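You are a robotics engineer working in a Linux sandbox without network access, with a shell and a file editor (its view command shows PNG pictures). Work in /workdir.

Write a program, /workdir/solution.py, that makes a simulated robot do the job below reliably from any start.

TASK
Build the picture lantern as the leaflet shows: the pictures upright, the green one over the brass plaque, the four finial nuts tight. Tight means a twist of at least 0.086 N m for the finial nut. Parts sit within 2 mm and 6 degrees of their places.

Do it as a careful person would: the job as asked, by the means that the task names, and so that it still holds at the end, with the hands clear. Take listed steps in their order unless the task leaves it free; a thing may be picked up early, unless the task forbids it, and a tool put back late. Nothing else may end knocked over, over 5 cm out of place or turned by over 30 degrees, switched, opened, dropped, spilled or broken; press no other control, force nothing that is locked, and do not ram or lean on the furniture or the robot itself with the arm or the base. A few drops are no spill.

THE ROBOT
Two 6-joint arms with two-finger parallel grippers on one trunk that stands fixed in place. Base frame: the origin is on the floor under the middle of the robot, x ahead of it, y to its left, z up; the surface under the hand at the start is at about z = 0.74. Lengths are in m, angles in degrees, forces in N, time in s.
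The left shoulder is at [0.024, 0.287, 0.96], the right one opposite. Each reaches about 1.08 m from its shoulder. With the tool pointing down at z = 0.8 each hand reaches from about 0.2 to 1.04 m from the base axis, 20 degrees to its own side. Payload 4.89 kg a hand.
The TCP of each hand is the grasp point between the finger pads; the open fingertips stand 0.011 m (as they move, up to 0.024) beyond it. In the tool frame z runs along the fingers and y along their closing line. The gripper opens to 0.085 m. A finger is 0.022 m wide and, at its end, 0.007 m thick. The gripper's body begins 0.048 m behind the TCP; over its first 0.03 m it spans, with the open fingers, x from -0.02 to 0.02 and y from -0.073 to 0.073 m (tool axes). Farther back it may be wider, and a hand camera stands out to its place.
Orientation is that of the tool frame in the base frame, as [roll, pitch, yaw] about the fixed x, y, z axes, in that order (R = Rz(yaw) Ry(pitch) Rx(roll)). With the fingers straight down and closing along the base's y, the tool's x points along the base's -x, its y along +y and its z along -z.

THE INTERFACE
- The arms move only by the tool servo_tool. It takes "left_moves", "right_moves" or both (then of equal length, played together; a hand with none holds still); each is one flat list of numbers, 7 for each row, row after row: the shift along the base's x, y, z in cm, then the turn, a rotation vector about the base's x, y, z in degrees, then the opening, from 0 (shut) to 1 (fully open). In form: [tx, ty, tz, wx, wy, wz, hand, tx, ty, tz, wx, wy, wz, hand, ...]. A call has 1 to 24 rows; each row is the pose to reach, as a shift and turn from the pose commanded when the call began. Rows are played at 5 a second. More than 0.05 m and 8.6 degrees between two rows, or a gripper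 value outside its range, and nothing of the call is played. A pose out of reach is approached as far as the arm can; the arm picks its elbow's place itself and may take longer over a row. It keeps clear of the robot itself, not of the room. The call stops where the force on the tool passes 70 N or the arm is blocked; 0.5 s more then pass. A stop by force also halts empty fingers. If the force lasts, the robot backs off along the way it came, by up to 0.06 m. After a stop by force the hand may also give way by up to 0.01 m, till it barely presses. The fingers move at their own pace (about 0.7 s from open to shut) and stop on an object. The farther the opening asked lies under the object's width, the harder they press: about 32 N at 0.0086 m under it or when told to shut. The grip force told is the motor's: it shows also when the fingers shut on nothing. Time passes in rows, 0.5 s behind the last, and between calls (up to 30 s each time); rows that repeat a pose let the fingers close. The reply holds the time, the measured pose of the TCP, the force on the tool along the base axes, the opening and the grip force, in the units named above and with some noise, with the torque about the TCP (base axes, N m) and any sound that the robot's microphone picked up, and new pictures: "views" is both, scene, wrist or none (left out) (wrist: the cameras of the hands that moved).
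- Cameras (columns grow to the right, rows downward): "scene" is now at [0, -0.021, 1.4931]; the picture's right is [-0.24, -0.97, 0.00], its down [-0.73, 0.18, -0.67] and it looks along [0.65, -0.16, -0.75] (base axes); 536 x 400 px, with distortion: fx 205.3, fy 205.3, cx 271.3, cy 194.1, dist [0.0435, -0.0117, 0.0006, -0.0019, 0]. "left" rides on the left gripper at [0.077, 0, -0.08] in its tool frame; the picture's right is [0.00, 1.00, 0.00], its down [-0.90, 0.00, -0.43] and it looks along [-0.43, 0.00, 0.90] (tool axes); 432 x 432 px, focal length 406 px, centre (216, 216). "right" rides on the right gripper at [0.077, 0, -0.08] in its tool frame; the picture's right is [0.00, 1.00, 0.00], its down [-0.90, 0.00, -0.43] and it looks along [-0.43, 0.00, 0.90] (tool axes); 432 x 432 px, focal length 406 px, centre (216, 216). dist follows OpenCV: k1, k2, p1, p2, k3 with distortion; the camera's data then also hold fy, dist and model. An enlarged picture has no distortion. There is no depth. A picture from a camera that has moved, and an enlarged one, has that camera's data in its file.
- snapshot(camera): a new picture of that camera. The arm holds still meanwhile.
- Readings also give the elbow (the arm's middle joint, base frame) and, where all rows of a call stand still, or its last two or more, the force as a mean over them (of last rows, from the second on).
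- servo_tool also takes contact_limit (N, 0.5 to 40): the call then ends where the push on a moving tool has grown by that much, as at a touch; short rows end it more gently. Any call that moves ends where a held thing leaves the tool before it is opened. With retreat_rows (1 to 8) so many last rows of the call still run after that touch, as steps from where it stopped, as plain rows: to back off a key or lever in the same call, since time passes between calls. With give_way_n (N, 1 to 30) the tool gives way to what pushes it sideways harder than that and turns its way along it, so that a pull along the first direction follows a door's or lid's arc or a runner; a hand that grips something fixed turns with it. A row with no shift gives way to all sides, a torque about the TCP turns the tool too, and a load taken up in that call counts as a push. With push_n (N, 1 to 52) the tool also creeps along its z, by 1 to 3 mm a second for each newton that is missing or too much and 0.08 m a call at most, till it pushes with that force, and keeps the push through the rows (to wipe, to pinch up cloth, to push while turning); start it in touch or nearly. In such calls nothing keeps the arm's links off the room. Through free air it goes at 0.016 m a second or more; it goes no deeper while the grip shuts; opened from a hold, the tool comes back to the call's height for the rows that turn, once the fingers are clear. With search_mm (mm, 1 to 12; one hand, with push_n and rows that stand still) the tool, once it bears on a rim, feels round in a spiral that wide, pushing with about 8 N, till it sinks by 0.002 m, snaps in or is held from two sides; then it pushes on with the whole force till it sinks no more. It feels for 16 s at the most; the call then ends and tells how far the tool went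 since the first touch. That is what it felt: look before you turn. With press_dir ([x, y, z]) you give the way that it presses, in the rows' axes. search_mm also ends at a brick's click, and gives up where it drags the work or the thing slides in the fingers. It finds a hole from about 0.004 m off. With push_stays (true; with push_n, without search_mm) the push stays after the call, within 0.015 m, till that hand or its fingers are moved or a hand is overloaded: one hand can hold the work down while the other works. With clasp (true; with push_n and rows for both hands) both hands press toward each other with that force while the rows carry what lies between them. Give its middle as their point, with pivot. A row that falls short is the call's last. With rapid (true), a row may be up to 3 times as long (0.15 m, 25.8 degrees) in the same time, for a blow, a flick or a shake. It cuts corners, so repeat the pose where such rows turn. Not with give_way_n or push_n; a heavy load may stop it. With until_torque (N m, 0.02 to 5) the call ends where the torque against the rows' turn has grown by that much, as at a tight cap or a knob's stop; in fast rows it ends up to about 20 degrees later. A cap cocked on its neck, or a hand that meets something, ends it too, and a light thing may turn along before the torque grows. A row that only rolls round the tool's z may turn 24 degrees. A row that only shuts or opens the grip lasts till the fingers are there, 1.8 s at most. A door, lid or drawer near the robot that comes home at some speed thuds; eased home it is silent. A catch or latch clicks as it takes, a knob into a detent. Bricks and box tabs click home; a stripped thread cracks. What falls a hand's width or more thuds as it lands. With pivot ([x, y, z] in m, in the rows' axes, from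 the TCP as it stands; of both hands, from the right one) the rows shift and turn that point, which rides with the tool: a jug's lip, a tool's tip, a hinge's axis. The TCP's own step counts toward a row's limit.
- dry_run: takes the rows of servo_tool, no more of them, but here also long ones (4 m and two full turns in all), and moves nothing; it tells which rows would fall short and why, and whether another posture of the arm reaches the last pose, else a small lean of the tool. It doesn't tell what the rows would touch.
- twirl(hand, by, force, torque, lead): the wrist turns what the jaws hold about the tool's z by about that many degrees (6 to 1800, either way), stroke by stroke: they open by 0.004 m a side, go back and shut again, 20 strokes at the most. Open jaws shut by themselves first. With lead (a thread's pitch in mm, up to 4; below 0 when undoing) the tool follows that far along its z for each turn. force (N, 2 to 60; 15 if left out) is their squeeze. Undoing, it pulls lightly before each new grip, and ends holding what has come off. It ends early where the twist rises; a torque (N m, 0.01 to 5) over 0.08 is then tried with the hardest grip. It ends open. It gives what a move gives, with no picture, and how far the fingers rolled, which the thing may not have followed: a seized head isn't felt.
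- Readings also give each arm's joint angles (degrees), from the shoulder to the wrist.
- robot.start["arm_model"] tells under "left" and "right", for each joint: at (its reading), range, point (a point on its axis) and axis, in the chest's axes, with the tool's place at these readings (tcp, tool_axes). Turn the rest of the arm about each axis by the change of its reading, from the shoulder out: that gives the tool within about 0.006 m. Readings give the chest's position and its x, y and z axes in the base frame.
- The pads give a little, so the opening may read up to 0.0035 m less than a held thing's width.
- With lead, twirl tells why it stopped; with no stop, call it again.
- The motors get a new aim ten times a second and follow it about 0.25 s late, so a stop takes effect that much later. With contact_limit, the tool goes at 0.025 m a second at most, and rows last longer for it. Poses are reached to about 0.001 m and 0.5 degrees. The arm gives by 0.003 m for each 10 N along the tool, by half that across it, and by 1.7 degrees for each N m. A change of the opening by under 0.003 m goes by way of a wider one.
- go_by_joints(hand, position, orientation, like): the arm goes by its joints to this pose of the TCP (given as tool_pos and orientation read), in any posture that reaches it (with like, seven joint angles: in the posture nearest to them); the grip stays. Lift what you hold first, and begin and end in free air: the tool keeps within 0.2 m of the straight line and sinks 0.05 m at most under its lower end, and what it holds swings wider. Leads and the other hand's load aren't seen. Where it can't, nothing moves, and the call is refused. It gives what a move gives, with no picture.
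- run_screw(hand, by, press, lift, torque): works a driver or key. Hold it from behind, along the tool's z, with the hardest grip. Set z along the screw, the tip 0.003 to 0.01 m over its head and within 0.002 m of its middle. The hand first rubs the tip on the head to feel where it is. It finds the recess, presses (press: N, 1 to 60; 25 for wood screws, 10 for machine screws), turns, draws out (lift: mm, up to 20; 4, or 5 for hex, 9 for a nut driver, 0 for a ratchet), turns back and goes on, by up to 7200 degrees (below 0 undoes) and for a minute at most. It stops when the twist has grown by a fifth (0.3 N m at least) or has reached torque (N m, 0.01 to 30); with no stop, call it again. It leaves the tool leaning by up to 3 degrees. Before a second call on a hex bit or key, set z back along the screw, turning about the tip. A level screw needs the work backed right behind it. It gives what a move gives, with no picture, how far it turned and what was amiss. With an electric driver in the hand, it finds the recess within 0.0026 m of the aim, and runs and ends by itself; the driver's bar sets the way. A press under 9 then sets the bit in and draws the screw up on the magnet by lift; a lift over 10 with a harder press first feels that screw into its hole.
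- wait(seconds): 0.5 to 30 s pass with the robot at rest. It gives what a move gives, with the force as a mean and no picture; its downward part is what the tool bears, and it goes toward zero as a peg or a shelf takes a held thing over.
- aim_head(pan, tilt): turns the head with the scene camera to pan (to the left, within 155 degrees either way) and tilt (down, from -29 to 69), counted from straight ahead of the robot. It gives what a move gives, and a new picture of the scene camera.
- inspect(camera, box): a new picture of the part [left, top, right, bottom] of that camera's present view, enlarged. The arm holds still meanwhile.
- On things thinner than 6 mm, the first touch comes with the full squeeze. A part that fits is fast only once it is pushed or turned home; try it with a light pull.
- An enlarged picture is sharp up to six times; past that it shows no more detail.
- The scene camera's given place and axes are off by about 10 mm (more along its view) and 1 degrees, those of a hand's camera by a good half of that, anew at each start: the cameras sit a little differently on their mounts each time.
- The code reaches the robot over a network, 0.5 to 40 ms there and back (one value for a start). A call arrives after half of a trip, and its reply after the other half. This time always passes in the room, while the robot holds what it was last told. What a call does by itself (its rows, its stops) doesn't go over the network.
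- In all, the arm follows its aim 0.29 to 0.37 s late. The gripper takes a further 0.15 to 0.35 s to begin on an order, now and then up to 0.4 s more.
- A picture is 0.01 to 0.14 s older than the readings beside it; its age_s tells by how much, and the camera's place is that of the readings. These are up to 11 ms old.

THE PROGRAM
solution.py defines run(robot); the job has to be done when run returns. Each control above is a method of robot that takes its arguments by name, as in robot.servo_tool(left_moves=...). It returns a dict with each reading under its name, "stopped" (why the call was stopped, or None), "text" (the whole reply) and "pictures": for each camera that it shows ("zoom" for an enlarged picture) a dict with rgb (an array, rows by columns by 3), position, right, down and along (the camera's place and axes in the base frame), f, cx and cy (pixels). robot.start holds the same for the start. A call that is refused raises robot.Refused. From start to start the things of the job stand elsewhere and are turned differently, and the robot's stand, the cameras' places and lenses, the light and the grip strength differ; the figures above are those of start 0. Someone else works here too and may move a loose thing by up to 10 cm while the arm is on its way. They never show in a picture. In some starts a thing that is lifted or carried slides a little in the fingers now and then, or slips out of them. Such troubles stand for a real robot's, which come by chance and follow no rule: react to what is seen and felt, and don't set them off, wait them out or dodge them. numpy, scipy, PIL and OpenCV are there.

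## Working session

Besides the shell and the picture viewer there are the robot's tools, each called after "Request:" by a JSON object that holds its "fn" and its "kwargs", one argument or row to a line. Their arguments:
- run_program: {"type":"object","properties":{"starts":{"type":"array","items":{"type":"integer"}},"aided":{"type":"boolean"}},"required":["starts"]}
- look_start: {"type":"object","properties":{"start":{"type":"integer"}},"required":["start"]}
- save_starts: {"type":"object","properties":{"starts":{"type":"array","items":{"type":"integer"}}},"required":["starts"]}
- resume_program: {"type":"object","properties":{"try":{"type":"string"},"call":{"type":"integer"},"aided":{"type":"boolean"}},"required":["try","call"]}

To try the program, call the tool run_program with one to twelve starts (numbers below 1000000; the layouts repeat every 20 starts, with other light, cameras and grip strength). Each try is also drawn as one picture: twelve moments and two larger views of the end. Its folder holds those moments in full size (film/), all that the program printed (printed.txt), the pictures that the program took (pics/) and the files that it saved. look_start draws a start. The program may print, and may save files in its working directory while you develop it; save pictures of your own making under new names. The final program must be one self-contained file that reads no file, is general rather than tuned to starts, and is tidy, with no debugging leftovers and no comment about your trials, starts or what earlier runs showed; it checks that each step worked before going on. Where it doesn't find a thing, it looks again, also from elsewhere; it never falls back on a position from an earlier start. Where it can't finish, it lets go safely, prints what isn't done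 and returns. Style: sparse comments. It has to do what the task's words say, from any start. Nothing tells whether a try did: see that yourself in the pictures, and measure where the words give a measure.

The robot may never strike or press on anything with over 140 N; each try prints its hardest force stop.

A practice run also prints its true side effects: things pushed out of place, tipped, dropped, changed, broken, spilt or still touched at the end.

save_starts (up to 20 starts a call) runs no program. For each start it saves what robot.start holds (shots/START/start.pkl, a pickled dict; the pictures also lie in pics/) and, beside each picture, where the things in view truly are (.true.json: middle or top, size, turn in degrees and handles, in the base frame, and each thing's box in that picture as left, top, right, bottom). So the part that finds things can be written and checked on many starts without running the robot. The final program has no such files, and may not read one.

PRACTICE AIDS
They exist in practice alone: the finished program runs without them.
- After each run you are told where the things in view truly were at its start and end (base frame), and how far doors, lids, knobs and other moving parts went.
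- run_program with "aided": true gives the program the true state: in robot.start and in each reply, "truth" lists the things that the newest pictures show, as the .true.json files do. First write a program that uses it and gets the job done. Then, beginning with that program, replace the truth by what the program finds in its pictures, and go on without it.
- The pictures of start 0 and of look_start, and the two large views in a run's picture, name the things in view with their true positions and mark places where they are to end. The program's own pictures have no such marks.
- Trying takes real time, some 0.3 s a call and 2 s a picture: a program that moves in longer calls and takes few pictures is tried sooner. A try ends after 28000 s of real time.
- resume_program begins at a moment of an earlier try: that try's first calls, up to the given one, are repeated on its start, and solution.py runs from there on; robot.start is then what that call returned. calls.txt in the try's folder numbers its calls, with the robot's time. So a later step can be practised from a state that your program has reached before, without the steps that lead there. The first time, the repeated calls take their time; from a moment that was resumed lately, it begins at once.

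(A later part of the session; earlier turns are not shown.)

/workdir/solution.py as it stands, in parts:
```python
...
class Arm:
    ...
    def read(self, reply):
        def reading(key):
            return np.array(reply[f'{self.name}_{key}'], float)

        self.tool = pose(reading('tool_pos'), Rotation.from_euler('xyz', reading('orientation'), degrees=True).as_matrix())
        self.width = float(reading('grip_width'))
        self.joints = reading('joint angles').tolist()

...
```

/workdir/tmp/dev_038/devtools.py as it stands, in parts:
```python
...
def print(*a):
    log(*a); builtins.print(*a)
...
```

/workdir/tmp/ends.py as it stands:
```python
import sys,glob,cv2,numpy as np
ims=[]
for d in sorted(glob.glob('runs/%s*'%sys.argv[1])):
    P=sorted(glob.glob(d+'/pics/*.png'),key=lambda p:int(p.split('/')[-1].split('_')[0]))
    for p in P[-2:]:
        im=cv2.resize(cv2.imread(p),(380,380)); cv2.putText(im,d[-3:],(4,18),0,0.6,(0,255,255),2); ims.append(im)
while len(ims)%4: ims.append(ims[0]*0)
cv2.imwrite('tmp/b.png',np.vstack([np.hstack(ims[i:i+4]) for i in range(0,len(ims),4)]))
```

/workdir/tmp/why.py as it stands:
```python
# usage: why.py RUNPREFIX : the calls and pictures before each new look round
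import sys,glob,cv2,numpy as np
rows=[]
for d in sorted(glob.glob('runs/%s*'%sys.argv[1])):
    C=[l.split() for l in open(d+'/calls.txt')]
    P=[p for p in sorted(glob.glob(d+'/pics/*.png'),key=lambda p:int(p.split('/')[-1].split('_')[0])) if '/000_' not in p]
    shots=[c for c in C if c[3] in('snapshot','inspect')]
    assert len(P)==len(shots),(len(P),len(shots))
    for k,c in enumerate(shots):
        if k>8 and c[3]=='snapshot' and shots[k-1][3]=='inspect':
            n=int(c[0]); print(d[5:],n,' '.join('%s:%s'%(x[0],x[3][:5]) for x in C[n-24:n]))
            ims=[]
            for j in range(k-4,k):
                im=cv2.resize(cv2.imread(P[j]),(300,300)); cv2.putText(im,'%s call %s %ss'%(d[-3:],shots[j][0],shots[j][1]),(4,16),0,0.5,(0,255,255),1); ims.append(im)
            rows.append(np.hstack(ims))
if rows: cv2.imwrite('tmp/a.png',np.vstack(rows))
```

Request:
{"fn": "resume_program", "kwargs": {
  "try": "041_start218",
  "call": 198
}}

```text
start 218: the program ran to its end; ended at 381 s after 0 calls; force stops 0; side effects: none; picture: runs/042_start218/film.png
truly, at the start (base frame, m): lantern base middle [0.602, -0.049, 0.799], turned 9.0 degrees; battery tea light middle [0.591, -0.228, 0.758], turned -154.0 degrees; diffuser tube middle [0.693, -0.165, 0.77], turned 48.0 degrees; corner post middle [0.763, -0.279, 0.792], turned -97.0 degrees; corner post middle [0.757, -0.323, 0.792], turned -97.0 degrees; corner post middle [0.751, -0.368, 0.792], turned -97.0 degrees; corner post middle [0.745, -0.413, 0.792], turned -97.0 degrees; spring panel middle [0.766, 0.137, 0.786], turned -2.0 degrees; summer panel middle [0.769, 0.241, 0.786], turned -2.0 degrees; autumn panel middle [0.764, 0.085, 0.786], turned -2.0 degrees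; winter panel middle [0.767, 0.191, 0.786], turned -2.0 degrees; lantern roof middle [0.463, -0.301, 0.76], turned -176.0 degrees; finial nut middle [0.694, 0.157, 0.752], turned 110.0 degrees; finial nut middle [0.561, 0.049, 0.752], turned -170.0 degrees; finial nut middle [0.526, 0.327, 0.752], turned -67.0 degrees; finial nut middle [0.621, 0.125, 0.752], turned 75.0 degrees
truly, at the end (base frame, m): lantern base middle [0.602, -0.049, 0.799], turned 9.0 degrees; diffuser tube middle [0.602, -0.048, 0.79], turned 58.0 degrees; corner post middle [0.556, -0.015, 0.8], turned -81.0 degrees; corner post middle [0.635, -0.003, 0.8], turned -171.0 degrees; corner post middle [0.569, -0.093, 0.8], turned -171.0 degrees; corner post middle [0.648, -0.082, 0.8], turned -81.0 degrees; spring panel middle [0.766, 0.137, 0.786], turned -2.0 degrees; summer panel middle [0.769, 0.241, 0.786], turned -2.0 degrees; autumn panel middle [0.764, 0.085, 0.786], turned -2.0 degrees; winter panel middle [0.767, 0.191, 0.786], turned -2.0 degrees; lantern roof middle [0.463, -0.301, 0.76], turned -176.0 degrees; finial nut middle [0.694, 0.157, 0.752], turned 110.0 degrees; finial nut middle [0.561, 0.049, 0.752], turned -170.0 degrees; finial nut middle [0.526, 0.327, 0.752], turned -67.0 degrees; finial nut middle [0.621, 0.125, 0.752], turned 75.0 degrees; panel rack middle [0.766, 0.164, 0.752], turned -92.0 degrees
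{'stopped': None, 'time_s': 380.7, 'left_tool_pos': [0.7671, 0.19, 0.8305], 'left_force': [-0.2, 0.0, -0.6], 'left_grip_width': 0.0277, 'left_finger_force': 0.0}
time_s: 380.7
left_tool_pos: [0.7671, 0.19, 0.8305]
left_orientation: [176.5, 0.2, -177.9]
left_force: [-0.2, 0.0, -0.6]
left_mean force: [-0.13, -0.04, -0.19]
left_ft_torque: [-0.02, -0.02, -0.01]
left_grip_width: 0.0277
left_finger_force: 0.0
left_joint angles: [8.8, 43.9, 0.0, 75.6, 119.0, 93.4, 10.9]
left_elbow: [0.3482, 0.3669, 1.2672]
right_tool_pos: [0.4693, -0.296, 1.0744]
right_orientation: [-179.6, 30.0, -117.8]
right_force: [0.4, 0.1, 0.1]
right_mean force: [0.2, -0.04, -0.04]
right_ft_torque: [-0.04, -0.04, 0.05]
right_grip_width: 0.085
right_finger_force: 0.1
right_joint angles: [-19.5, -21.8, 0.0, 123.5, 106.9, 60.4, -80.2]
right_elbow: [-0.0866, -0.3611, 1.3594]
left joints allow a turn about the tool's z of: [180.0, -160.0]
chest position: [-0.0, 0.0001, 0.96]
chest axes: [[1.0, 0.0, 0.0], [0.0, 1.0, 0.0], [0.0, 0.0, 1.0]]
head pan, tilt: [-0.5, 49.8]
```

Request:
{"fn": "resume_program", "kwargs": {
  "try": "041_start200",
  "call": 317
}}

```text
start 200: the program ran to its end; ended at 623 s after 0 calls; force stops 0; side effects: none; picture: runs/043_start200/film.png
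truly, at the start (base frame, m): lantern base middle [0.696, -0.139, 0.799], turned 6.0 degrees; battery tea light middle [0.736, -0.007, 0.758], turned 159.0 degrees; diffuser tube middle [0.695, -0.279, 0.77], turned -143.0 degrees; corner post middle [0.809, -0.29, 0.792], turned -104.0 degrees; corner post middle [0.798, -0.334, 0.792], turned -104.0 degrees; corner post middle [0.787, -0.378, 0.792], turned -104.0 degrees; corner post middle [0.776, -0.421, 0.792], turned -104.0 degrees; spring panel middle [0.747, 0.137, 0.786], turned 0.0 degrees; summer panel middle [0.747, 0.241, 0.786], turned 0.0 degrees; autumn panel middle [0.746, 0.085, 0.786], turned 0.0 degrees; winter panel middle [0.747, 0.192, 0.786], turned 0.0 degrees; lantern roof middle [0.66, -0.456, 0.76], turned 75.0 degrees; finial nut middle [0.569, -0.103, 0.752], turned -179.0 degrees; finial nut middle [0.823, 0.057, 0.752], turned 150.0 degrees; finial nut middle [0.55, 0.245, 0.752], turned 144.0 degrees; finial nut middle [0.605, 0.112, 0.752], turned 136.0 degrees
truly, at the end (base frame, m): lantern base middle [0.696, -0.138, 0.799], turned 6.0 degrees; battery tea light middle [0.696, -0.138, 0.774], turned 152.0 degrees; diffuser tube middle [0.696, -0.138, 0.79], turned -139.0 degrees; corner post middle [0.66, -0.182, 0.8], turned -174.0 degrees; corner post middle [0.74, -0.173, 0.8], turned -86.0 degrees; corner post middle [0.732, -0.094, 0.8], turned -174.0 degrees; corner post middle [0.652, -0.102, 0.8], turned -84.0 degrees; spring panel middle [0.745, 0.143, 0.786], turned 0.0 degrees; summer panel middle [0.736, -0.133, 0.801], turned -83.0 degrees; autumn panel middle [0.692, -0.099, 0.801], turned 6.0 degrees; winter panel middle [0.657, -0.142, 0.801], turned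 -84.0 degrees; lantern roof middle [0.66, -0.456, 0.76], turned 75.0 degrees; finial nut middle [0.569, -0.103, 0.752], turned -179.0 degrees; finial nut middle [0.823, 0.057, 0.752], turned 150.0 degrees; finial nut middle [0.55, 0.245, 0.752], turned 144.0 degrees; finial nut middle [0.605, 0.112, 0.752], turned 136.0 degrees
{'stopped': None, 'time_s': 623.0, 'left_tool_pos': [0.7433, 0.1439, 0.8604], 'left_force': [0.8, -0.3, 0.1], 'left_grip_width': 0.0, 'left_finger_force': 24.4}
time_s: 623.0
left_tool_pos: [0.7433, 0.1439, 0.8604]
left_orientation: [-177.6, 13.9, -179.4]
left_force: [0.8, -0.3, 0.1]
left_ft_torque: [0.02, 0.02, -0.02]
left_grip_width: 0.0
left_finger_force: 24.4
left_joint angles: [11.7, 36.4, 0.0, 89.7, 140.2, 90.6, 12.0]
left_elbow: [0.3074, 0.3611, 1.3027]
right_tool_pos: [0.5644, -0.3859, 1.0747]
right_orientation: [-179.9, 29.8, -118.2]
right_force: [0.7, -0.2, 0.2]
right_ft_torque: [0.02, -0.03, 0.0]
right_grip_width: 0.0853
right_finger_force: 0.1
right_joint angles: [-26.3, -6.3, 0.0, 111.0, 105.9, 60.2, -87.8]
right_elbow: [0.0223, -0.3923, 1.3828]
left joints allow a turn about the tool's z of: [180.0, -160.0]
chest position: [-0.0, -0.0002, 0.9599]
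chest axes: [[1.0, 0.0, 0.0], [0.0, 1.0, 0.0], [0.0, 0.0, 1.0]]
head pan, tilt: [-6.7, 47.5]
```

```bash
cd /workdir && cp tmp/final_038.py solution.py && md5sum solution.py
```

```text
746ab344935370dd1d6acc0f0324ef67  solution.py
```

```bash
cd /workdir && md5sum solution.py tmp/final_038.py && python3 -m pyflakes solution.py 2>&1 | head; grep -nE "dbg|truth|open\(|pickle|imwrite|start[0-9]|import " solution.py; grep -n "#" solution.py | head -80
```

```text
746ab344935370dd1d6acc0f0324ef67  solution.py
746ab344935370dd1d6acc0f0324ef67  tmp/final_038.py
python3.13: No module named pyflakes
2:from collections import namedtuple
3:from contextlib import suppress
4:from functools import cached_property, lru_cache
5:from itertools import product
7:import cv2
8:import numpy as np
9:from scipy.optimize import least_squares
10:from scipy.spatial.distance import cdist
11:from scipy.spatial.transform import Rotation
18:# ---------------------------------------------------------------- poses (4 x 4 matrices)
79:# ---------------------------------------------------------------- shapes of the parts (built in mm)
271:# ---------------------------------------------------------------- pictures and edge fitting
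497:# ---------------------------------------------------------------- finding things by colour and outline
735:# ---------------------------------------------------------------- one arm
745:# A part in a hand: its pose in the tool's frame, its width between the fingers and where it may be put back.
898:# ---------------------------------------------------------------- the job
900:# In mm: width between the fingers, TCP above the part's foot, height at which it meets the lantern, how exactly it
901:# has to be aimed, and how far over its seat it may seem to stop. Period: the turn after which it looks the same.
912:# The leaflet's steps, in the frame of the base, whose plaque faces -y.
927:# Camera places over an arm's own side of the table (x, y, lean), and views of the base (heading, lean, distance).
935:# A seat is given in the base's frame; a plan without a goal only sets the part down there.
1027:    # ------------------------------------------------------------ getting about
1117:    # ------------------------------------------------------------ finding out where things are
1296:    # ------------------------------------------------------------ choosing how to carry a part
1378:    # ------------------------------------------------------------ fetching a part
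1499:    # ------------------------------------------------------------ fitting a part
```

Request:
{"fn": "run_program", "kwargs": {
  "starts": [202,203,224,225,226,227,228,229]
}}

```text
start 202: the program ran to its end; ended at 1417 s after 419 calls; force stops 0; side effects: none; picture: runs/044_start202/film.png
truly, at the start (base frame, m): lantern base middle [0.79, 0.007, 0.799], turned -130.0 degrees; battery tea light middle [0.606, -0.236, 0.758], turned -120.0 degrees; diffuser tube middle [0.511, -0.129, 0.77], turned -135.0 degrees; corner post middle [0.817, -0.201, 0.792], turned -89.0 degrees; corner post middle [0.817, -0.246, 0.792], turned -89.0 degrees; corner post middle [0.817, -0.291, 0.792], turned -89.0 degrees; corner post middle [0.818, -0.336, 0.792], turned -89.0 degrees; spring panel middle [0.83, 0.284, 0.786], turned 18.0 degrees; summer panel middle [0.798, 0.383, 0.786], turned 18.0 degrees; autumn panel middle [0.845, 0.235, 0.786], turned 18.0 degrees; winter panel middle [0.813, 0.336, 0.786], turned 18.0 degrees; lantern roof middle [0.705, -0.194, 0.76], turned -91.0 degrees; finial nut middle [0.514, -0.066, 0.752], turned 15.0 degrees; finial nut middle [0.633, 0.191, 0.752], turned -111.0 degrees; finial nut middle [0.665, 0.072, 0.752], turned -154.0 degrees; finial nut middle [0.651, 0.26, 0.752], turned 38.0 degrees
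truly, at the end (base frame, m): lantern base middle [0.79, 0.007, 0.799], turned -131.0 degrees; corner post middle [0.734, 0.003, 0.8], turned -131.0 degrees; corner post middle [0.794, -0.05, 0.8], turned -41.0 degrees; corner post middle [0.847, 0.011, 0.8], turned 49.0 degrees; corner post middle [0.787, 0.063, 0.8], turned -131.0 degrees; spring panel middle [0.761, 0.033, 0.801], turned 48.0 degrees; summer panel middle [0.763, -0.023, 0.801], turned -42.0 degrees; autumn panel middle [0.82, -0.02, 0.801], turned 49.0 degrees; winter panel middle [0.818, 0.037, 0.801], turned -41.0 degrees; lantern roof middle [0.79, 0.007, 0.864], turned -131.0 degrees; finial nut middle [0.794, -0.05, 0.862], turned -50.0 degrees; finial nut middle [0.787, 0.063, 0.862], turned 179.0 degrees; finial nut middle [0.847, 0.011, 0.862], turned 142.0 degrees; finial nut middle [0.734, 0.003, 0.862], turned -36.0 degrees
The lantern is built.

start 203: the program ran to its end; ended at 1447 s after 424 calls; force stops 0; side effects: none; picture: runs/044_start203/film.png
truly, at the start (base frame, m): lantern base middle [0.69, -0.014, 0.799], turned 88.0 degrees; battery tea light middle [0.536, -0.03, 0.758], turned -147.0 degrees; diffuser tube middle [0.649, -0.371, 0.77], turned -135.0 degrees; corner post middle [0.839, -0.255, 0.792], turned -100.0 degrees; corner post middle [0.831, -0.299, 0.792], turned -100.0 degrees; corner post middle [0.823, -0.343, 0.792], turned -100.0 degrees; corner post middle [0.815, -0.388, 0.792], turned -100.0 degrees; spring panel middle [0.654, 0.158, 0.786], turned -6.0 degrees; summer panel middle [0.664, 0.261, 0.786], turned -6.0 degrees; autumn panel middle [0.649, 0.106, 0.786], turned -6.0 degrees; winter panel middle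 [0.66, 0.212, 0.786], turned -6.0 degrees; lantern roof middle [0.635, -0.232, 0.76], turned -157.0 degrees; finial nut middle [0.78, -0.144, 0.752], turned 108.0 degrees; finial nut middle [0.764, 0.284, 0.752], turned 57.0 degrees; finial nut middle [0.531, 0.129, 0.752], turned -119.0 degrees; finial nut middle [0.705, 0.421, 0.752], turned 65.0 degrees
truly, at the end (base frame, m): lantern base middle [0.692, -0.011, 0.799], turned 87.0 degrees; corner post middle [0.654, 0.03, 0.8], turned 177.0 degrees; corner post middle [0.729, -0.053, 0.8], turned 177.0 degrees; corner post middle [0.65, -0.049, 0.8], turned 177.0 degrees; spring panel middle [0.731, -0.014, 0.801], turned 87.0 degrees; summer panel middle [0.694, 0.029, 0.801], turned -3.0 degrees; autumn panel middle [0.651, -0.009, 0.801], turned 87.0 degrees; winter panel middle [0.689, -0.051, 0.801], turned -3.0 degrees; lantern roof middle [0.692, -0.011, 0.864], turned 177.0 degrees; finial nut middle [0.653, 0.031, 0.862], turned 79.0 degrees; finial nut middle [0.733, 0.027, 0.862], turned 21.0 degrees; finial nut middle [0.649, -0.049, 0.862], turned -146.0 degrees; finial nut middle [0.729, -0.053, 0.862], turned 38.0 degrees
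The lantern is built.

start 224: the program ran to its end; ended at 1454 s after 414 calls; force stops 0; side effects: none; picture: runs/044_start224/film.png
truly, at the start (base frame, m): lantern base middle [0.731, 0.134, 0.799], turned -33.0 degrees; battery tea light middle [0.565, 0.182, 0.758], turned -35.0 degrees; diffuser tube middle [0.628, -0.009, 0.77], turned 56.0 degrees; corner post middle [0.792, -0.103, 0.792], turned -88.0 degrees; corner post middle [0.794, -0.148, 0.792], turned -88.0 degrees; corner post middle [0.796, -0.193, 0.792], turned -88.0 degrees; corner post middle [0.797, -0.238, 0.792], turned -88.0 degrees; spring panel middle [0.699, 0.324, 0.786], turned -27.0 degrees; summer panel middle [0.746, 0.416, 0.786], turned -27.0 degrees; autumn panel middle [0.675, 0.278, 0.786], turned -27.0 degrees; winter panel middle [0.724, 0.372, 0.786], turned -27.0 degrees; lantern roof middle [0.565, -0.252, 0.76], turned 169.0 degrees; finial nut middle [0.764, 0.519, 0.752], turned -44.0 degrees; panel rack middle [0.711, 0.348, 0.752], turned -117.0 degrees; peg board middle [0.795, -0.171, 0.755], turned -88.0 degrees
truly, at the end (base frame, m): lantern base middle [0.731, 0.135, 0.799], turned -36.0 degrees; battery tea light middle [0.731, 0.136, 0.774], turned -73.0 degrees; corner post middle [0.722, 0.191, 0.8], turned -36.0 degrees; corner post middle [0.787, 0.145, 0.8], turned 54.0 degrees; corner post middle [0.74, 0.079, 0.8], turned -125.0 degrees; corner post middle [0.676, 0.126, 0.8], turned -36.0 degrees; spring panel middle [0.708, 0.103, 0.801], turned -36.0 degrees; summer panel middle [0.763, 0.112, 0.801], turned 55.0 degrees; autumn panel middle [0.755, 0.168, 0.801], turned -36.0 degrees; winter panel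 middle [0.699, 0.159, 0.801], turned 55.0 degrees; lantern roof middle [0.731, 0.136, 0.864], turned 145.0 degrees; finial nut middle [0.787, 0.145, 0.862], turned 177.0 degrees; finial nut middle [0.74, 0.08, 0.862], turned -84.0 degrees; finial nut middle [0.722, 0.191, 0.862], turned 173.0 degrees; finial nut middle [0.675, 0.126, 0.862], turned -107.0 degrees
The lantern is built.

start 225: the program ran to its end; ended at 1536 s after 467 calls; force stops 0; side effects: none; picture: runs/044_start225/film.png
truly, at the start (base frame, m): lantern base middle [0.74, -0.042, 0.799], turned -85.0 degrees; battery tea light middle [0.695, 0.071, 0.758], turned 163.0 degrees; diffuser tube middle [0.56, -0.026, 0.77], turned -73.0 degrees; corner post middle [0.776, -0.221, 0.792], turned -66.0 degrees; corner post middle [0.794, -0.262, 0.792], turned -66.0 degrees; corner post middle [0.812, -0.303, 0.792], turned -66.0 degrees; corner post middle [0.831, -0.344, 0.792], turned -66.0 degrees; spring panel middle [0.824, 0.14, 0.786], turned -11.0 degrees; summer panel middle [0.844, 0.242, 0.786], turned -11.0 degrees; autumn panel middle [0.814, 0.089, 0.786], turned -11.0 degrees; winter panel middle [0.834, 0.194, 0.786], turned -11.0 degrees; lantern roof middle [0.486, -0.184, 0.76], turned -13.0 degrees; finial nut middle [0.735, 0.29, 0.752], turned -140.0 degrees; finial nut middle [0.827, -0.138, 0.752], turned 168.0 degrees; finial nut middle [0.681, 0.2, 0.752], turned -96.0 degrees; finial nut middle [0.485, 0.055, 0.752], turned 153.0 degrees
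truly, at the end (base frame, m): lantern base middle [0.74, -0.041, 0.799], turned -87.0 degrees; corner post middle [0.699, -0.002, 0.8], turned 3.0 degrees; corner post middle [0.703, -0.083, 0.8], turned 92.0 degrees; corner post middle [0.783, -0.079, 0.8], turned 2.0 degrees; spring panel middle [0.702, -0.043, 0.801], turned -87.0 degrees; summer panel middle [0.743, -0.081, 0.801], turned 3.0 degrees; winter panel middle [0.739, -0.001, 0.801], turned 2.0 degrees; lantern roof middle [0.741, -0.041, 0.864], turned 3.0 degrees; finial nut middle [0.699, -0.002, 0.862], turned -163.0 degrees; finial nut middle [0.783, -0.079, 0.862], turned 151.0 degrees; finial nut middle [0.779, 0.001, 0.862], turned -122.0 degrees; finial nut middle [0.703, -0.082, 0.862], turned 125.0 degrees
The lantern is built.

start 226: the program ran to its end; ended at 1446 s after 414 calls; force stops 0; side effects: none; picture: runs/044_start226/film.png
truly, at the start (base frame, m): lantern base middle [0.717, -0.027, 0.799], turned -96.0 degrees; battery tea light middle [0.621, 0.077, 0.758], turned -152.0 degrees; diffuser tube middle [0.597, -0.049, 0.77], turned 11.0 degrees; corner post middle [0.811, -0.251, 0.792], turned -63.0 degrees; corner post middle [0.831, -0.291, 0.792], turned -63.0 degrees; corner post middle [0.852, -0.331, 0.792], turned -63.0 degrees; corner post middle [0.872, -0.372, 0.792], turned -63.0 degrees; spring panel middle [0.711, 0.202, 0.786], turned -8.0 degrees; summer panel middle [0.726, 0.305, 0.786], turned -8.0 degrees; autumn panel middle [0.703, 0.15, 0.786], turned -8.0 degrees; winter panel middle [0.719, 0.256, 0.786], turned -8.0 degrees; lantern roof middle [0.567, -0.178, 0.76], turned 178.0 degrees; finial nut middle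 [0.468, 0.085, 0.752], turned -162.0 degrees; finial nut middle [0.635, 0.204, 0.752], turned -129.0 degrees; finial nut middle [0.815, 0.236, 0.752], turned 48.0 degrees; peg board middle [0.842, -0.311, 0.755], turned -63.0 degrees
truly, at the end (base frame, m): lantern base middle [0.716, -0.026, 0.799], turned -98.0 degrees; corner post middle [0.671, -0.06, 0.8], turned -98.0 degrees; corner post middle [0.682, 0.019, 0.8], turned -9.0 degrees; corner post middle [0.751, -0.071, 0.8], turned -8.0 degrees; spring panel middle [0.677, -0.021, 0.801], turned 83.0 degrees; summer panel middle [0.711, -0.066, 0.801], turned -8.0 degrees; winter panel middle [0.722, 0.013, 0.801], turned -7.0 degrees; lantern roof middle [0.717, -0.026, 0.864], turned 172.0 degrees; finial nut middle [0.762, 0.008, 0.862], turned 151.0 degrees; finial nut middle [0.671, -0.06, 0.862], turned -156.0 degrees; finial nut middle [0.682, 0.019, 0.862], turned 45.0 degrees; finial nut middle [0.751, -0.071, 0.862], turned 16.0 degrees
The lantern is built.

start 227: the program ran to its end; ended at 1447 s after 417 calls; force stops 0; side effects: none; picture: runs/044_start227/film.png
truly, at the start (base frame, m): lantern base middle [0.611, 0.1, 0.799], turned -82.0 degrees; battery tea light middle [0.555, 0.346, 0.758], turned 131.0 degrees; diffuser tube middle [0.501, 0.23, 0.77], turned -12.0 degrees; corner post middle [0.784, -0.095, 0.792], turned -91.0 degrees; corner post middle [0.784, -0.14, 0.792], turned -91.0 degrees; corner post middle [0.783, -0.185, 0.792], turned -91.0 degrees; corner post middle [0.782, -0.23, 0.792], turned -91.0 degrees; spring panel middle [0.662, 0.349, 0.786], turned 0.0 degrees; summer panel middle [0.661, 0.453, 0.786], turned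 0.0 degrees; autumn panel middle [0.662, 0.297, 0.786], turned 0.0 degrees; winter panel middle [0.662, 0.404, 0.786], turned 0.0 degrees; lantern roof middle [0.565, -0.1, 0.76], turned -47.0 degrees; finial nut middle [0.727, 0.513, 0.752], turned 33.0 degrees; finial nut middle [0.602, 0.407, 0.752], turned 173.0 degrees; finial nut middle [0.54, 0.488, 0.752], turned -150.0 degrees; finial nut middle [0.57, 0.258, 0.752], turned -89.0 degrees
truly, at the end (base frame, m): lantern base middle [0.61, 0.099, 0.799], turned -84.0 degrees; battery tea light middle [0.611, 0.099, 0.774], turned 144.0 degrees; diffuser tube middle [0.611, 0.098, 0.79], turned -3.0 degrees; corner post middle [0.655, 0.063, 0.8], turned -174.0 degrees; corner post middle [0.575, 0.055, 0.8], turned -85.0 degrees; corner post middle [0.567, 0.134, 0.8], turned -84.0 degrees; spring panel middle [0.571, 0.094, 0.801], turned -84.0 degrees; summer panel middle [0.615, 0.058, 0.801], turned 6.0 degrees; autumn panel middle [0.651, 0.102, 0.801], turned -84.0 degrees; winter panel middle [0.608, 0.138, 0.801], turned 6.0 degrees; lantern roof middle [0.611, 0.099, 0.864], turned -84.0 degrees; finial nut middle [0.655, 0.063, 0.862], turned 11.0 degrees; finial nut middle [0.647, 0.142, 0.862], turned 158.0 degrees; finial nut middle [0.575, 0.055, 0.862], turned -178.0 degrees; finial nut middle [0.567, 0.135, 0.862], turned -112.0 degrees
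The lantern is built.

start 228: the program ran to its end; ended at 1590 s after 482 calls; force stops 0; side effects: none; picture: runs/044_start228/film.png
truly, at the start (base frame, m): lantern base middle [0.571, 0.008, 0.799], turned 152.0 degrees; battery tea light middle [0.406, -0.056, 0.758], turned 160.0 degrees; diffuser tube middle [0.569, -0.341, 0.77], turned 46.0 degrees; corner post middle [0.693, -0.167, 0.792], turned -90.0 degrees; corner post middle [0.693, -0.212, 0.792], turned -90.0 degrees; corner post middle [0.693, -0.257, 0.792], turned -90.0 degrees; corner post middle [0.692, -0.302, 0.792], turned -90.0 degrees; spring panel middle [0.578, 0.231, 0.786], turned -4.0 degrees; summer panel middle [0.584, 0.335, 0.786], turned -4.0 degrees; autumn panel middle [0.575, 0.18, 0.786], turned -4.0 degrees; winter panel middle [0.581, 0.286, 0.786], turned -4.0 degrees; lantern roof middle [0.521, -0.18, 0.76], turned -145.0 degrees; finial nut middle [0.709, 0.032, 0.752], turned -93.0 degrees; finial nut middle [0.707, 0.267, 0.752], turned -139.0 degrees; finial nut middle [0.699, -0.052, 0.752], turned 104.0 degrees; finial nut middle [0.487, 0.28, 0.752], turned 44.0 degrees
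truly, at the end (base frame, m): lantern base middle [0.57, 0.009, 0.799], turned 152.0 degrees; corner post middle [0.515, -0.007, 0.8], turned 151.0 degrees; corner post middle [0.586, -0.046, 0.8], turned 152.0 degrees; corner post middle [0.553, 0.062, 0.8], turned -118.0 degrees; spring panel middle [0.589, 0.043, 0.801], turned -28.0 degrees; summer panel middle [0.535, 0.028, 0.801], turned 61.0 degrees; autumn panel middle [0.551, -0.027, 0.801], turned -29.0 degrees; winter panel middle [0.605, -0.01, 0.801], turned 62.0 degrees; lantern roof middle [0.57, 0.009, 0.864], turned 152.0 degrees; finial nut middle [0.624, 0.025, 0.862], turned -123.0 degrees; finial nut middle [0.553, 0.063, 0.862], turned 171.0 degrees; finial nut middle [0.586, -0.046, 0.862], turned 26.0 degrees; finial nut middle [0.515, -0.008, 0.862], turned -7.0 degrees
The lantern is built.

start 229: the program ran to its end; ended at 1432 s after 401 calls; force stops 0; side effects: none; picture: runs/044_start229/film.png
truly, at the start (base frame, m): lantern base middle [0.551, 0.02, 0.799], turned -20.0 degrees; battery tea light middle [0.539, -0.278, 0.758], turned 65.0 degrees; diffuser tube middle [0.554, 0.218, 0.77], turned 71.0 degrees; corner post middle [0.704, -0.068, 0.792], turned -95.0 degrees; corner post middle [0.7, -0.112, 0.792], turned -95.0 degrees; corner post middle [0.696, -0.157, 0.792], turned -95.0 degrees; corner post middle [0.692, -0.202, 0.792], turned -95.0 degrees; spring panel middle [0.64, 0.293, 0.786], turned 0.0 degrees; summer panel middle [0.639, 0.397, 0.786], turned 0.0 degrees; autumn panel middle [0.641, 0.241, 0.786], turned 0.0 degrees; winter panel middle [0.64, 0.348, 0.786], turned 0.0 degrees; lantern roof middle [0.588, -0.159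, 0.76], turned 96.0 degrees; finial nut middle [0.531, 0.311, 0.752], turned -46.0 degrees; finial nut middle [0.469, 0.394, 0.752], turned -50.0 degrees; finial nut middle [0.639, 0.132, 0.752], turned -125.0 degrees; finial nut middle [0.68, 0.173, 0.752], turned 130.0 degrees
truly, at the end (base frame, m): lantern base middle [0.549, 0.022, 0.799], turned -23.0 degrees; diffuser tube middle [0.55, 0.023, 0.79], turned 48.0 degrees; corner post middle [0.497, 0.001, 0.8], turned 157.0 degrees; corner post middle [0.571, -0.03, 0.8], turned -113.0 degrees; corner post middle [0.528, 0.075, 0.8], turned -113.0 degrees; spring panel middle [0.533, -0.014, 0.801], turned -24.0 degrees; summer panel middle [0.586, 0.007, 0.801], turned 67.0 degrees; autumn panel middle [0.566, 0.059, 0.801], turned -23.0 degrees; winter panel middle [0.513, 0.038, 0.801], turned 67.0 degrees; lantern roof middle [0.55, 0.023, 0.864], turned 67.0 degrees; finial nut middle [0.602, 0.044, 0.862], turned -96.0 degrees; finial nut middle [0.528, 0.075, 0.862], turned -97.0 degrees; finial nut middle [0.571, -0.03, 0.862], turned -98.0 degrees; finial nut middle [0.497, 0.002, 0.862], turned 71.0 degrees
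The lantern is built.
```

```bash
cd /workdir && md5sum solution.py runs/044_start202/solution.py && rm -f tmp/a.png && python3 tmp/why.py 044; python3 tmp/ends.py 044; for d in runs/044_*; do echo "== $d"; awk '{printf "%s", substr($4,1,1)=="s" ? ($4=="snapshot"?"P":".") : ($4=="inspect"?"i":($4=="twirl"?"T":($4=="go_by_joints"?"g":"?")))}' $d/calls.txt; echo; done
```

```text
746ab344935370dd1d6acc0f0324ef67  solution.py
746ab344935370dd1d6acc0f0324ef67  runs/044_start202/solution.py
044_start225 195 172:servo 173:go_by 174:servo 175:inspe 176:servo 177:servo 178:servo 179:servo 180:servo 181:servo 182:inspe 183:inspe 184:servo 185:inspe 186:inspe 187:servo 188:inspe 189:inspe 190:servo 191:servo 192:servo 193:servo 194:servo 195:snaps
044_start228 81 58:inspe 59:servo 60:servo 61:servo 62:servo 63:inspe 64:servo 65:servo 66:servo 67:inspe 68:servo 69:servo 70:servo 71:inspe 72:servo 73:go_by 74:servo 75:inspe 76:servo 77:servo 78:servo 79:servo 80:servo 81:snaps
== runs/044_start202
...P.P.P.P..P.P.P.P..i.i.i.i...i.i.i..i.i.i.i...i.i.i...i.g.i...ii.g.....ii.i.g.i...ii.g.....ii.i.g.i....iig...............ii..i.g.i...iig................ii.i.g.i...iig........ii.i.g.i...iig.........ii..i.g.i...iig.......ii.i.g.i...iig.......ii.i.g.i...iig.......ii.i.g..i...iig.........ii..i.g.i...iig......ii..i.g.i...ii.g..TTT.....ii.i.g.i...ii.g..TTT.....ii..i.g.i...ii.g....TTT.....ii..i.g.i...ii.g....TTT.....ii..
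== runs/044_start203
...P.P.P.P..P.P.P.P..i.i.i.i.i.i.i..i.i.i.i.i.i.i...i....i.g..i...ii.g........ii.i.g.i...ii.g......ii.i.g.i...iig.........ii.i.g.i...iig..........ii.i.g.i...iig.............ii.i.g.i...iig............ii..i.g..i...iig.......ii.i.g..i...iig.......ii.i.g.i...iig........ii.i.g.i...iig.......ii...i.g.i...iig.......ii.i.g..i...ii.g..TTT.....ii..i.g.i...ii.g...TTT.....ii.i.g..i...ii.g..TTT.....ii.i.g.i...ii.g......g.TTT.....ii..
== runs/044_start224
...P.P.P.P..P.P.P.P..i.i.i.i.i.i.i..i.i.i.i.i.i.i...i.g.i...ii.g.......ii..i.g.i...ii.g......ii.i.g.i....iig........ii.i.g.i...iig...........ii..i.g.i...iig.........ii.i.g..i...iig..........ii..i.g.i...iig........ii.i.g.i...iig..............ii.i.g.i...iig........ii.i.g.i...iig.......ii..i.g.i...iig.......ii..i.g.i...ii.g...TTT.....ii.i.g.i...ii.g..TTT.....ii.i.g.i...ii.g..TTT.....ii..i.g.i...ii.g...TTT.....ii..
== runs/044_start225
...P.P.P.P..P.P.P.P..i.i.i.i.i.i.i..i.i.i.i.i.i.i...i.g.i...ii.g.....ii.i.g.i...ii.g......ii...i.g.i...iig.........ii.i.g..i...iig.........ii.i.g.i...iig..............ii.i.g.i......ii.ii.ii.....P.P.P.P..P.P.P.P..i.i.i..i.g.i....ii.g.......iig........ii.i.g.i...iig......ii.i.g.i...iig........ii.i.g.i...iig......ii.i.g.i...iig......ii..i.g.i...iig........ii.i.g.i...ii.g......gTTT.....ii..i.g.i...ii.g...TTT.....ii.i.g.i...ii.g..TTT.....ii.i.g.i...ii.g...TTT.....ii..
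== runs/044_start226
...P.P.P.P..P.P.P.P..i.i.i.i.i.i.i..i.i.i.i.i.i.i...i.g.i...ii.g......ii..i.g.i...ii.g.....ii.i.g.i...iig.........ii.i.g.i...iig..............ii.i.g.i...iig........ii.i.g.i...iig.........ii..i.g.i...iig.......ii.i.g..i...iig.......ii.i.g.i...iig.......ii.i.g.i...iig.........ii...i.g.i...iig......ii..i.g.i...ii.g...TTT.....ii.i.g.i...ii.g.........gTTT.....ii.i.g..i...ii.g..TTT.....ii.i.g.i...ii.g....TTT.....ii..
== runs/044_start227
...P.P.P.P..P.P.P.P..i.i.i.i.i.i.i..i.i.i.i.i.i.i...i.g.i...ii.g.....ii.i.g.i...ii.g.....ii..i.g.i...iig...........ii.i.g.i...iig.........ii.i.g.i...iig........ii.i.g.i...iig.........ii..i.g.i...iig................ii.i.g.i...iig......ii.i.g.i...iig....................ii.i.g.i...iig.......ii..i.g.i...iig.......ii..i.g.i...ii.g...TTT.....ii.i.g.i...ii.g...TTT.....ii.i.g.i...ii.g..TTT.....ii.i.g.i...ii.g.TTT.....ii..
== runs/044_start228
...P.P.P.P..P.P.P.P..i.i.i.i.i.i.i..i.i.i.i.i.i.i...i....i....i...i...i.g.i.....P.P.P.P..P.P.P.P..i.i.i..i.g.i...ii.g.......ii.i.g.i...ii.g......ii.i.g.i...iig........iig........ii.i.g.i...iig.........ii.i.g.i...iig........ii..i.g.i...iig........ii..i.g..i...iig......ii.i.g..i...iig..............ii.i.g..i...iig......ii...ii.i.g.i...iig........ii..i.g.i...iig......ii..i.g..i...ii.g..TTT.....ii.i.g.i...ii.g..TTT.....ii..i.g.i...ii.g........TTT.....ii..i.g.i...ii.g....TTT.....ii..
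== runs/044_start229
...P.P.P.P..P.P.P.P..i.i.i.i.i.i.i..i.i.i.i.i.i.i...i.g.i...ii.g.......ii..i.g.i...ii.g.....ii..i.g.i...iig........ii.i.g.i...iig.........ii.i.g.i...iig........ii.i.g.i...iig............ii..i.g..i...iig.........ii.i.g.i...iig......ii.i.g.i...iig........ii.i.g.i...iig.......ii..i.g.i...iig......ii..i.g.i...ii.g...TTT.....ii.i.g.i...ii.g..TTT.....ii.i.g.i...ii.g..TTT.....ii.i.g.i...ii.g..TTT.....ii..
```

View /workdir/tmp/b.png

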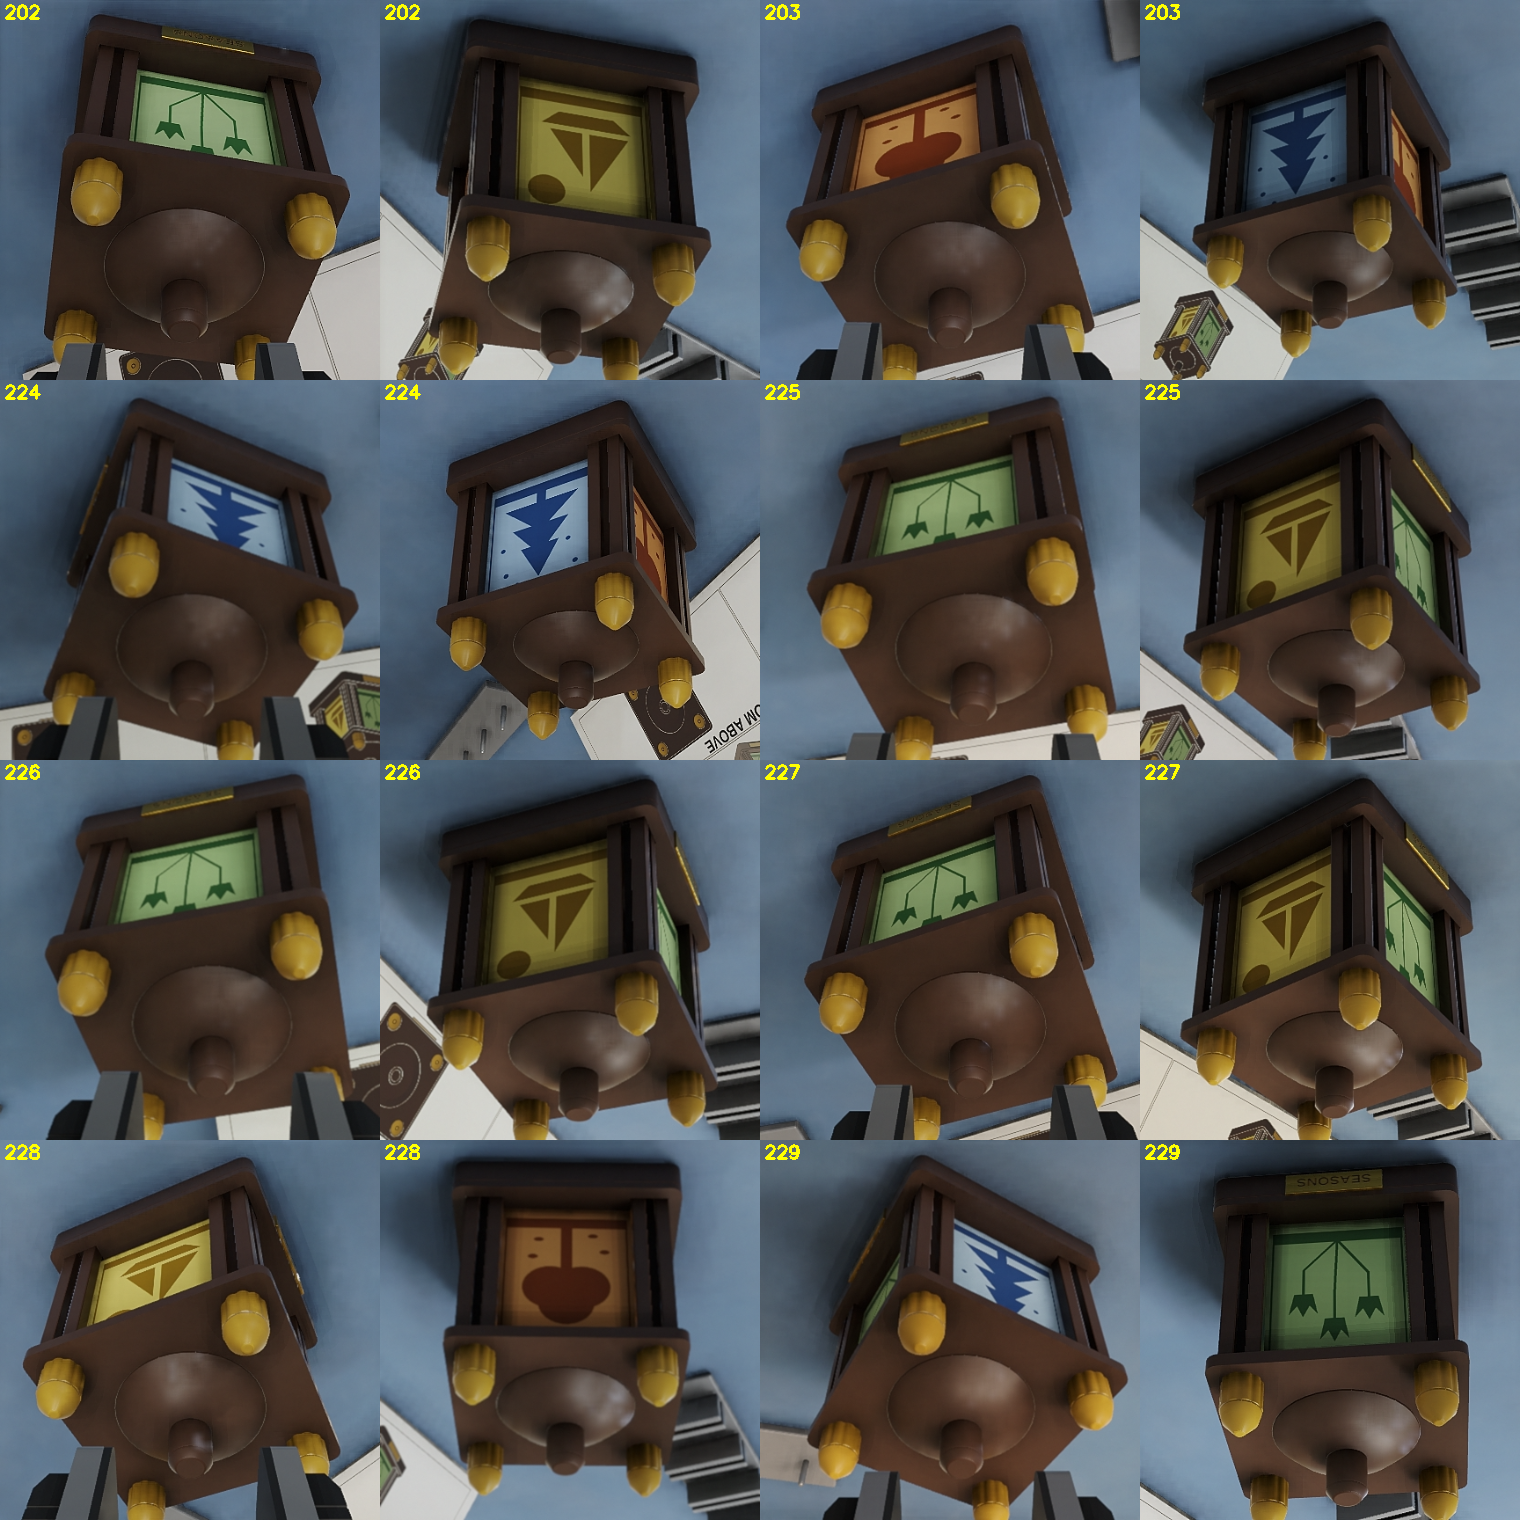

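View /workdir/tmp/a.png

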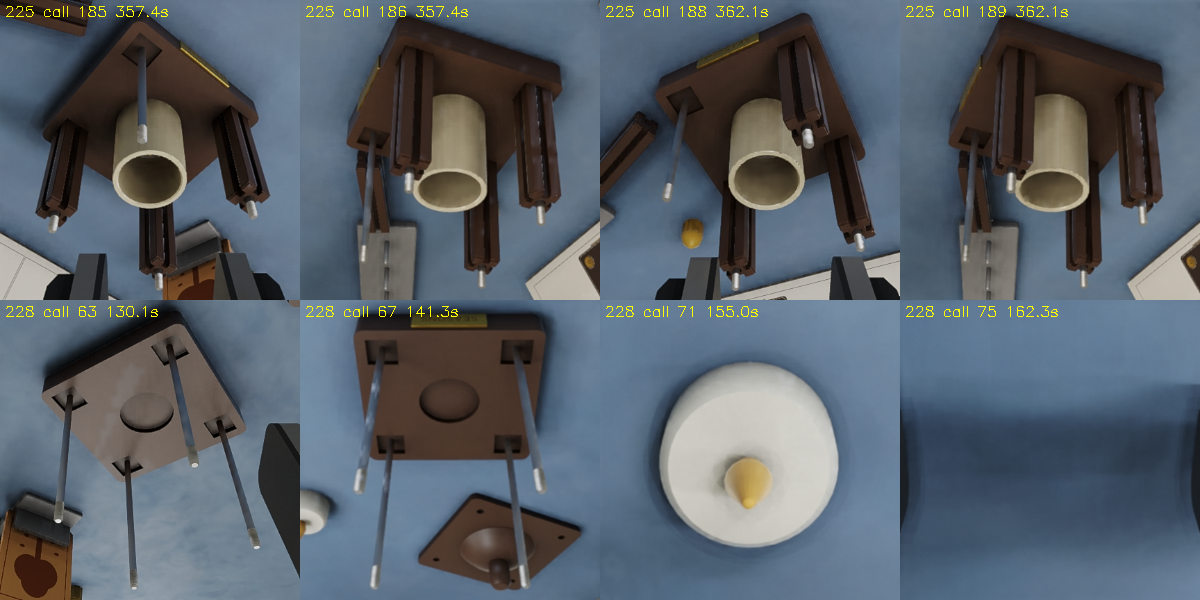

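```bash
cd /workdir && grep -n "NUT_TORQUE\|SNUG_TORQUE\|^SEATED\|torque asked" solution.py && python3 -c "import ast;ast.parse(open('solution.py').read());print('parses')" && cmp solution.py runs/044_start229/solution.py && echo "same file as last tried"
```

```text
924:NUT_TORQUE, SNUG_TORQUE, NUT_RESTS = 0.13, 0.17, 0.0065
1615:            arm.twirl(1800, NUT_TORQUE)
1618:        if 'torque asked' not in (arm.stopped or ''):
1621:        arm.play([arm.aim @ turn('z', 0.75 * k) for k in range(1, 15)], until_torque=SNUG_TORQUE)
1626:            arm.twirl(-1800, 2 * NUT_TORQUE)
parses
same file as last tried
```

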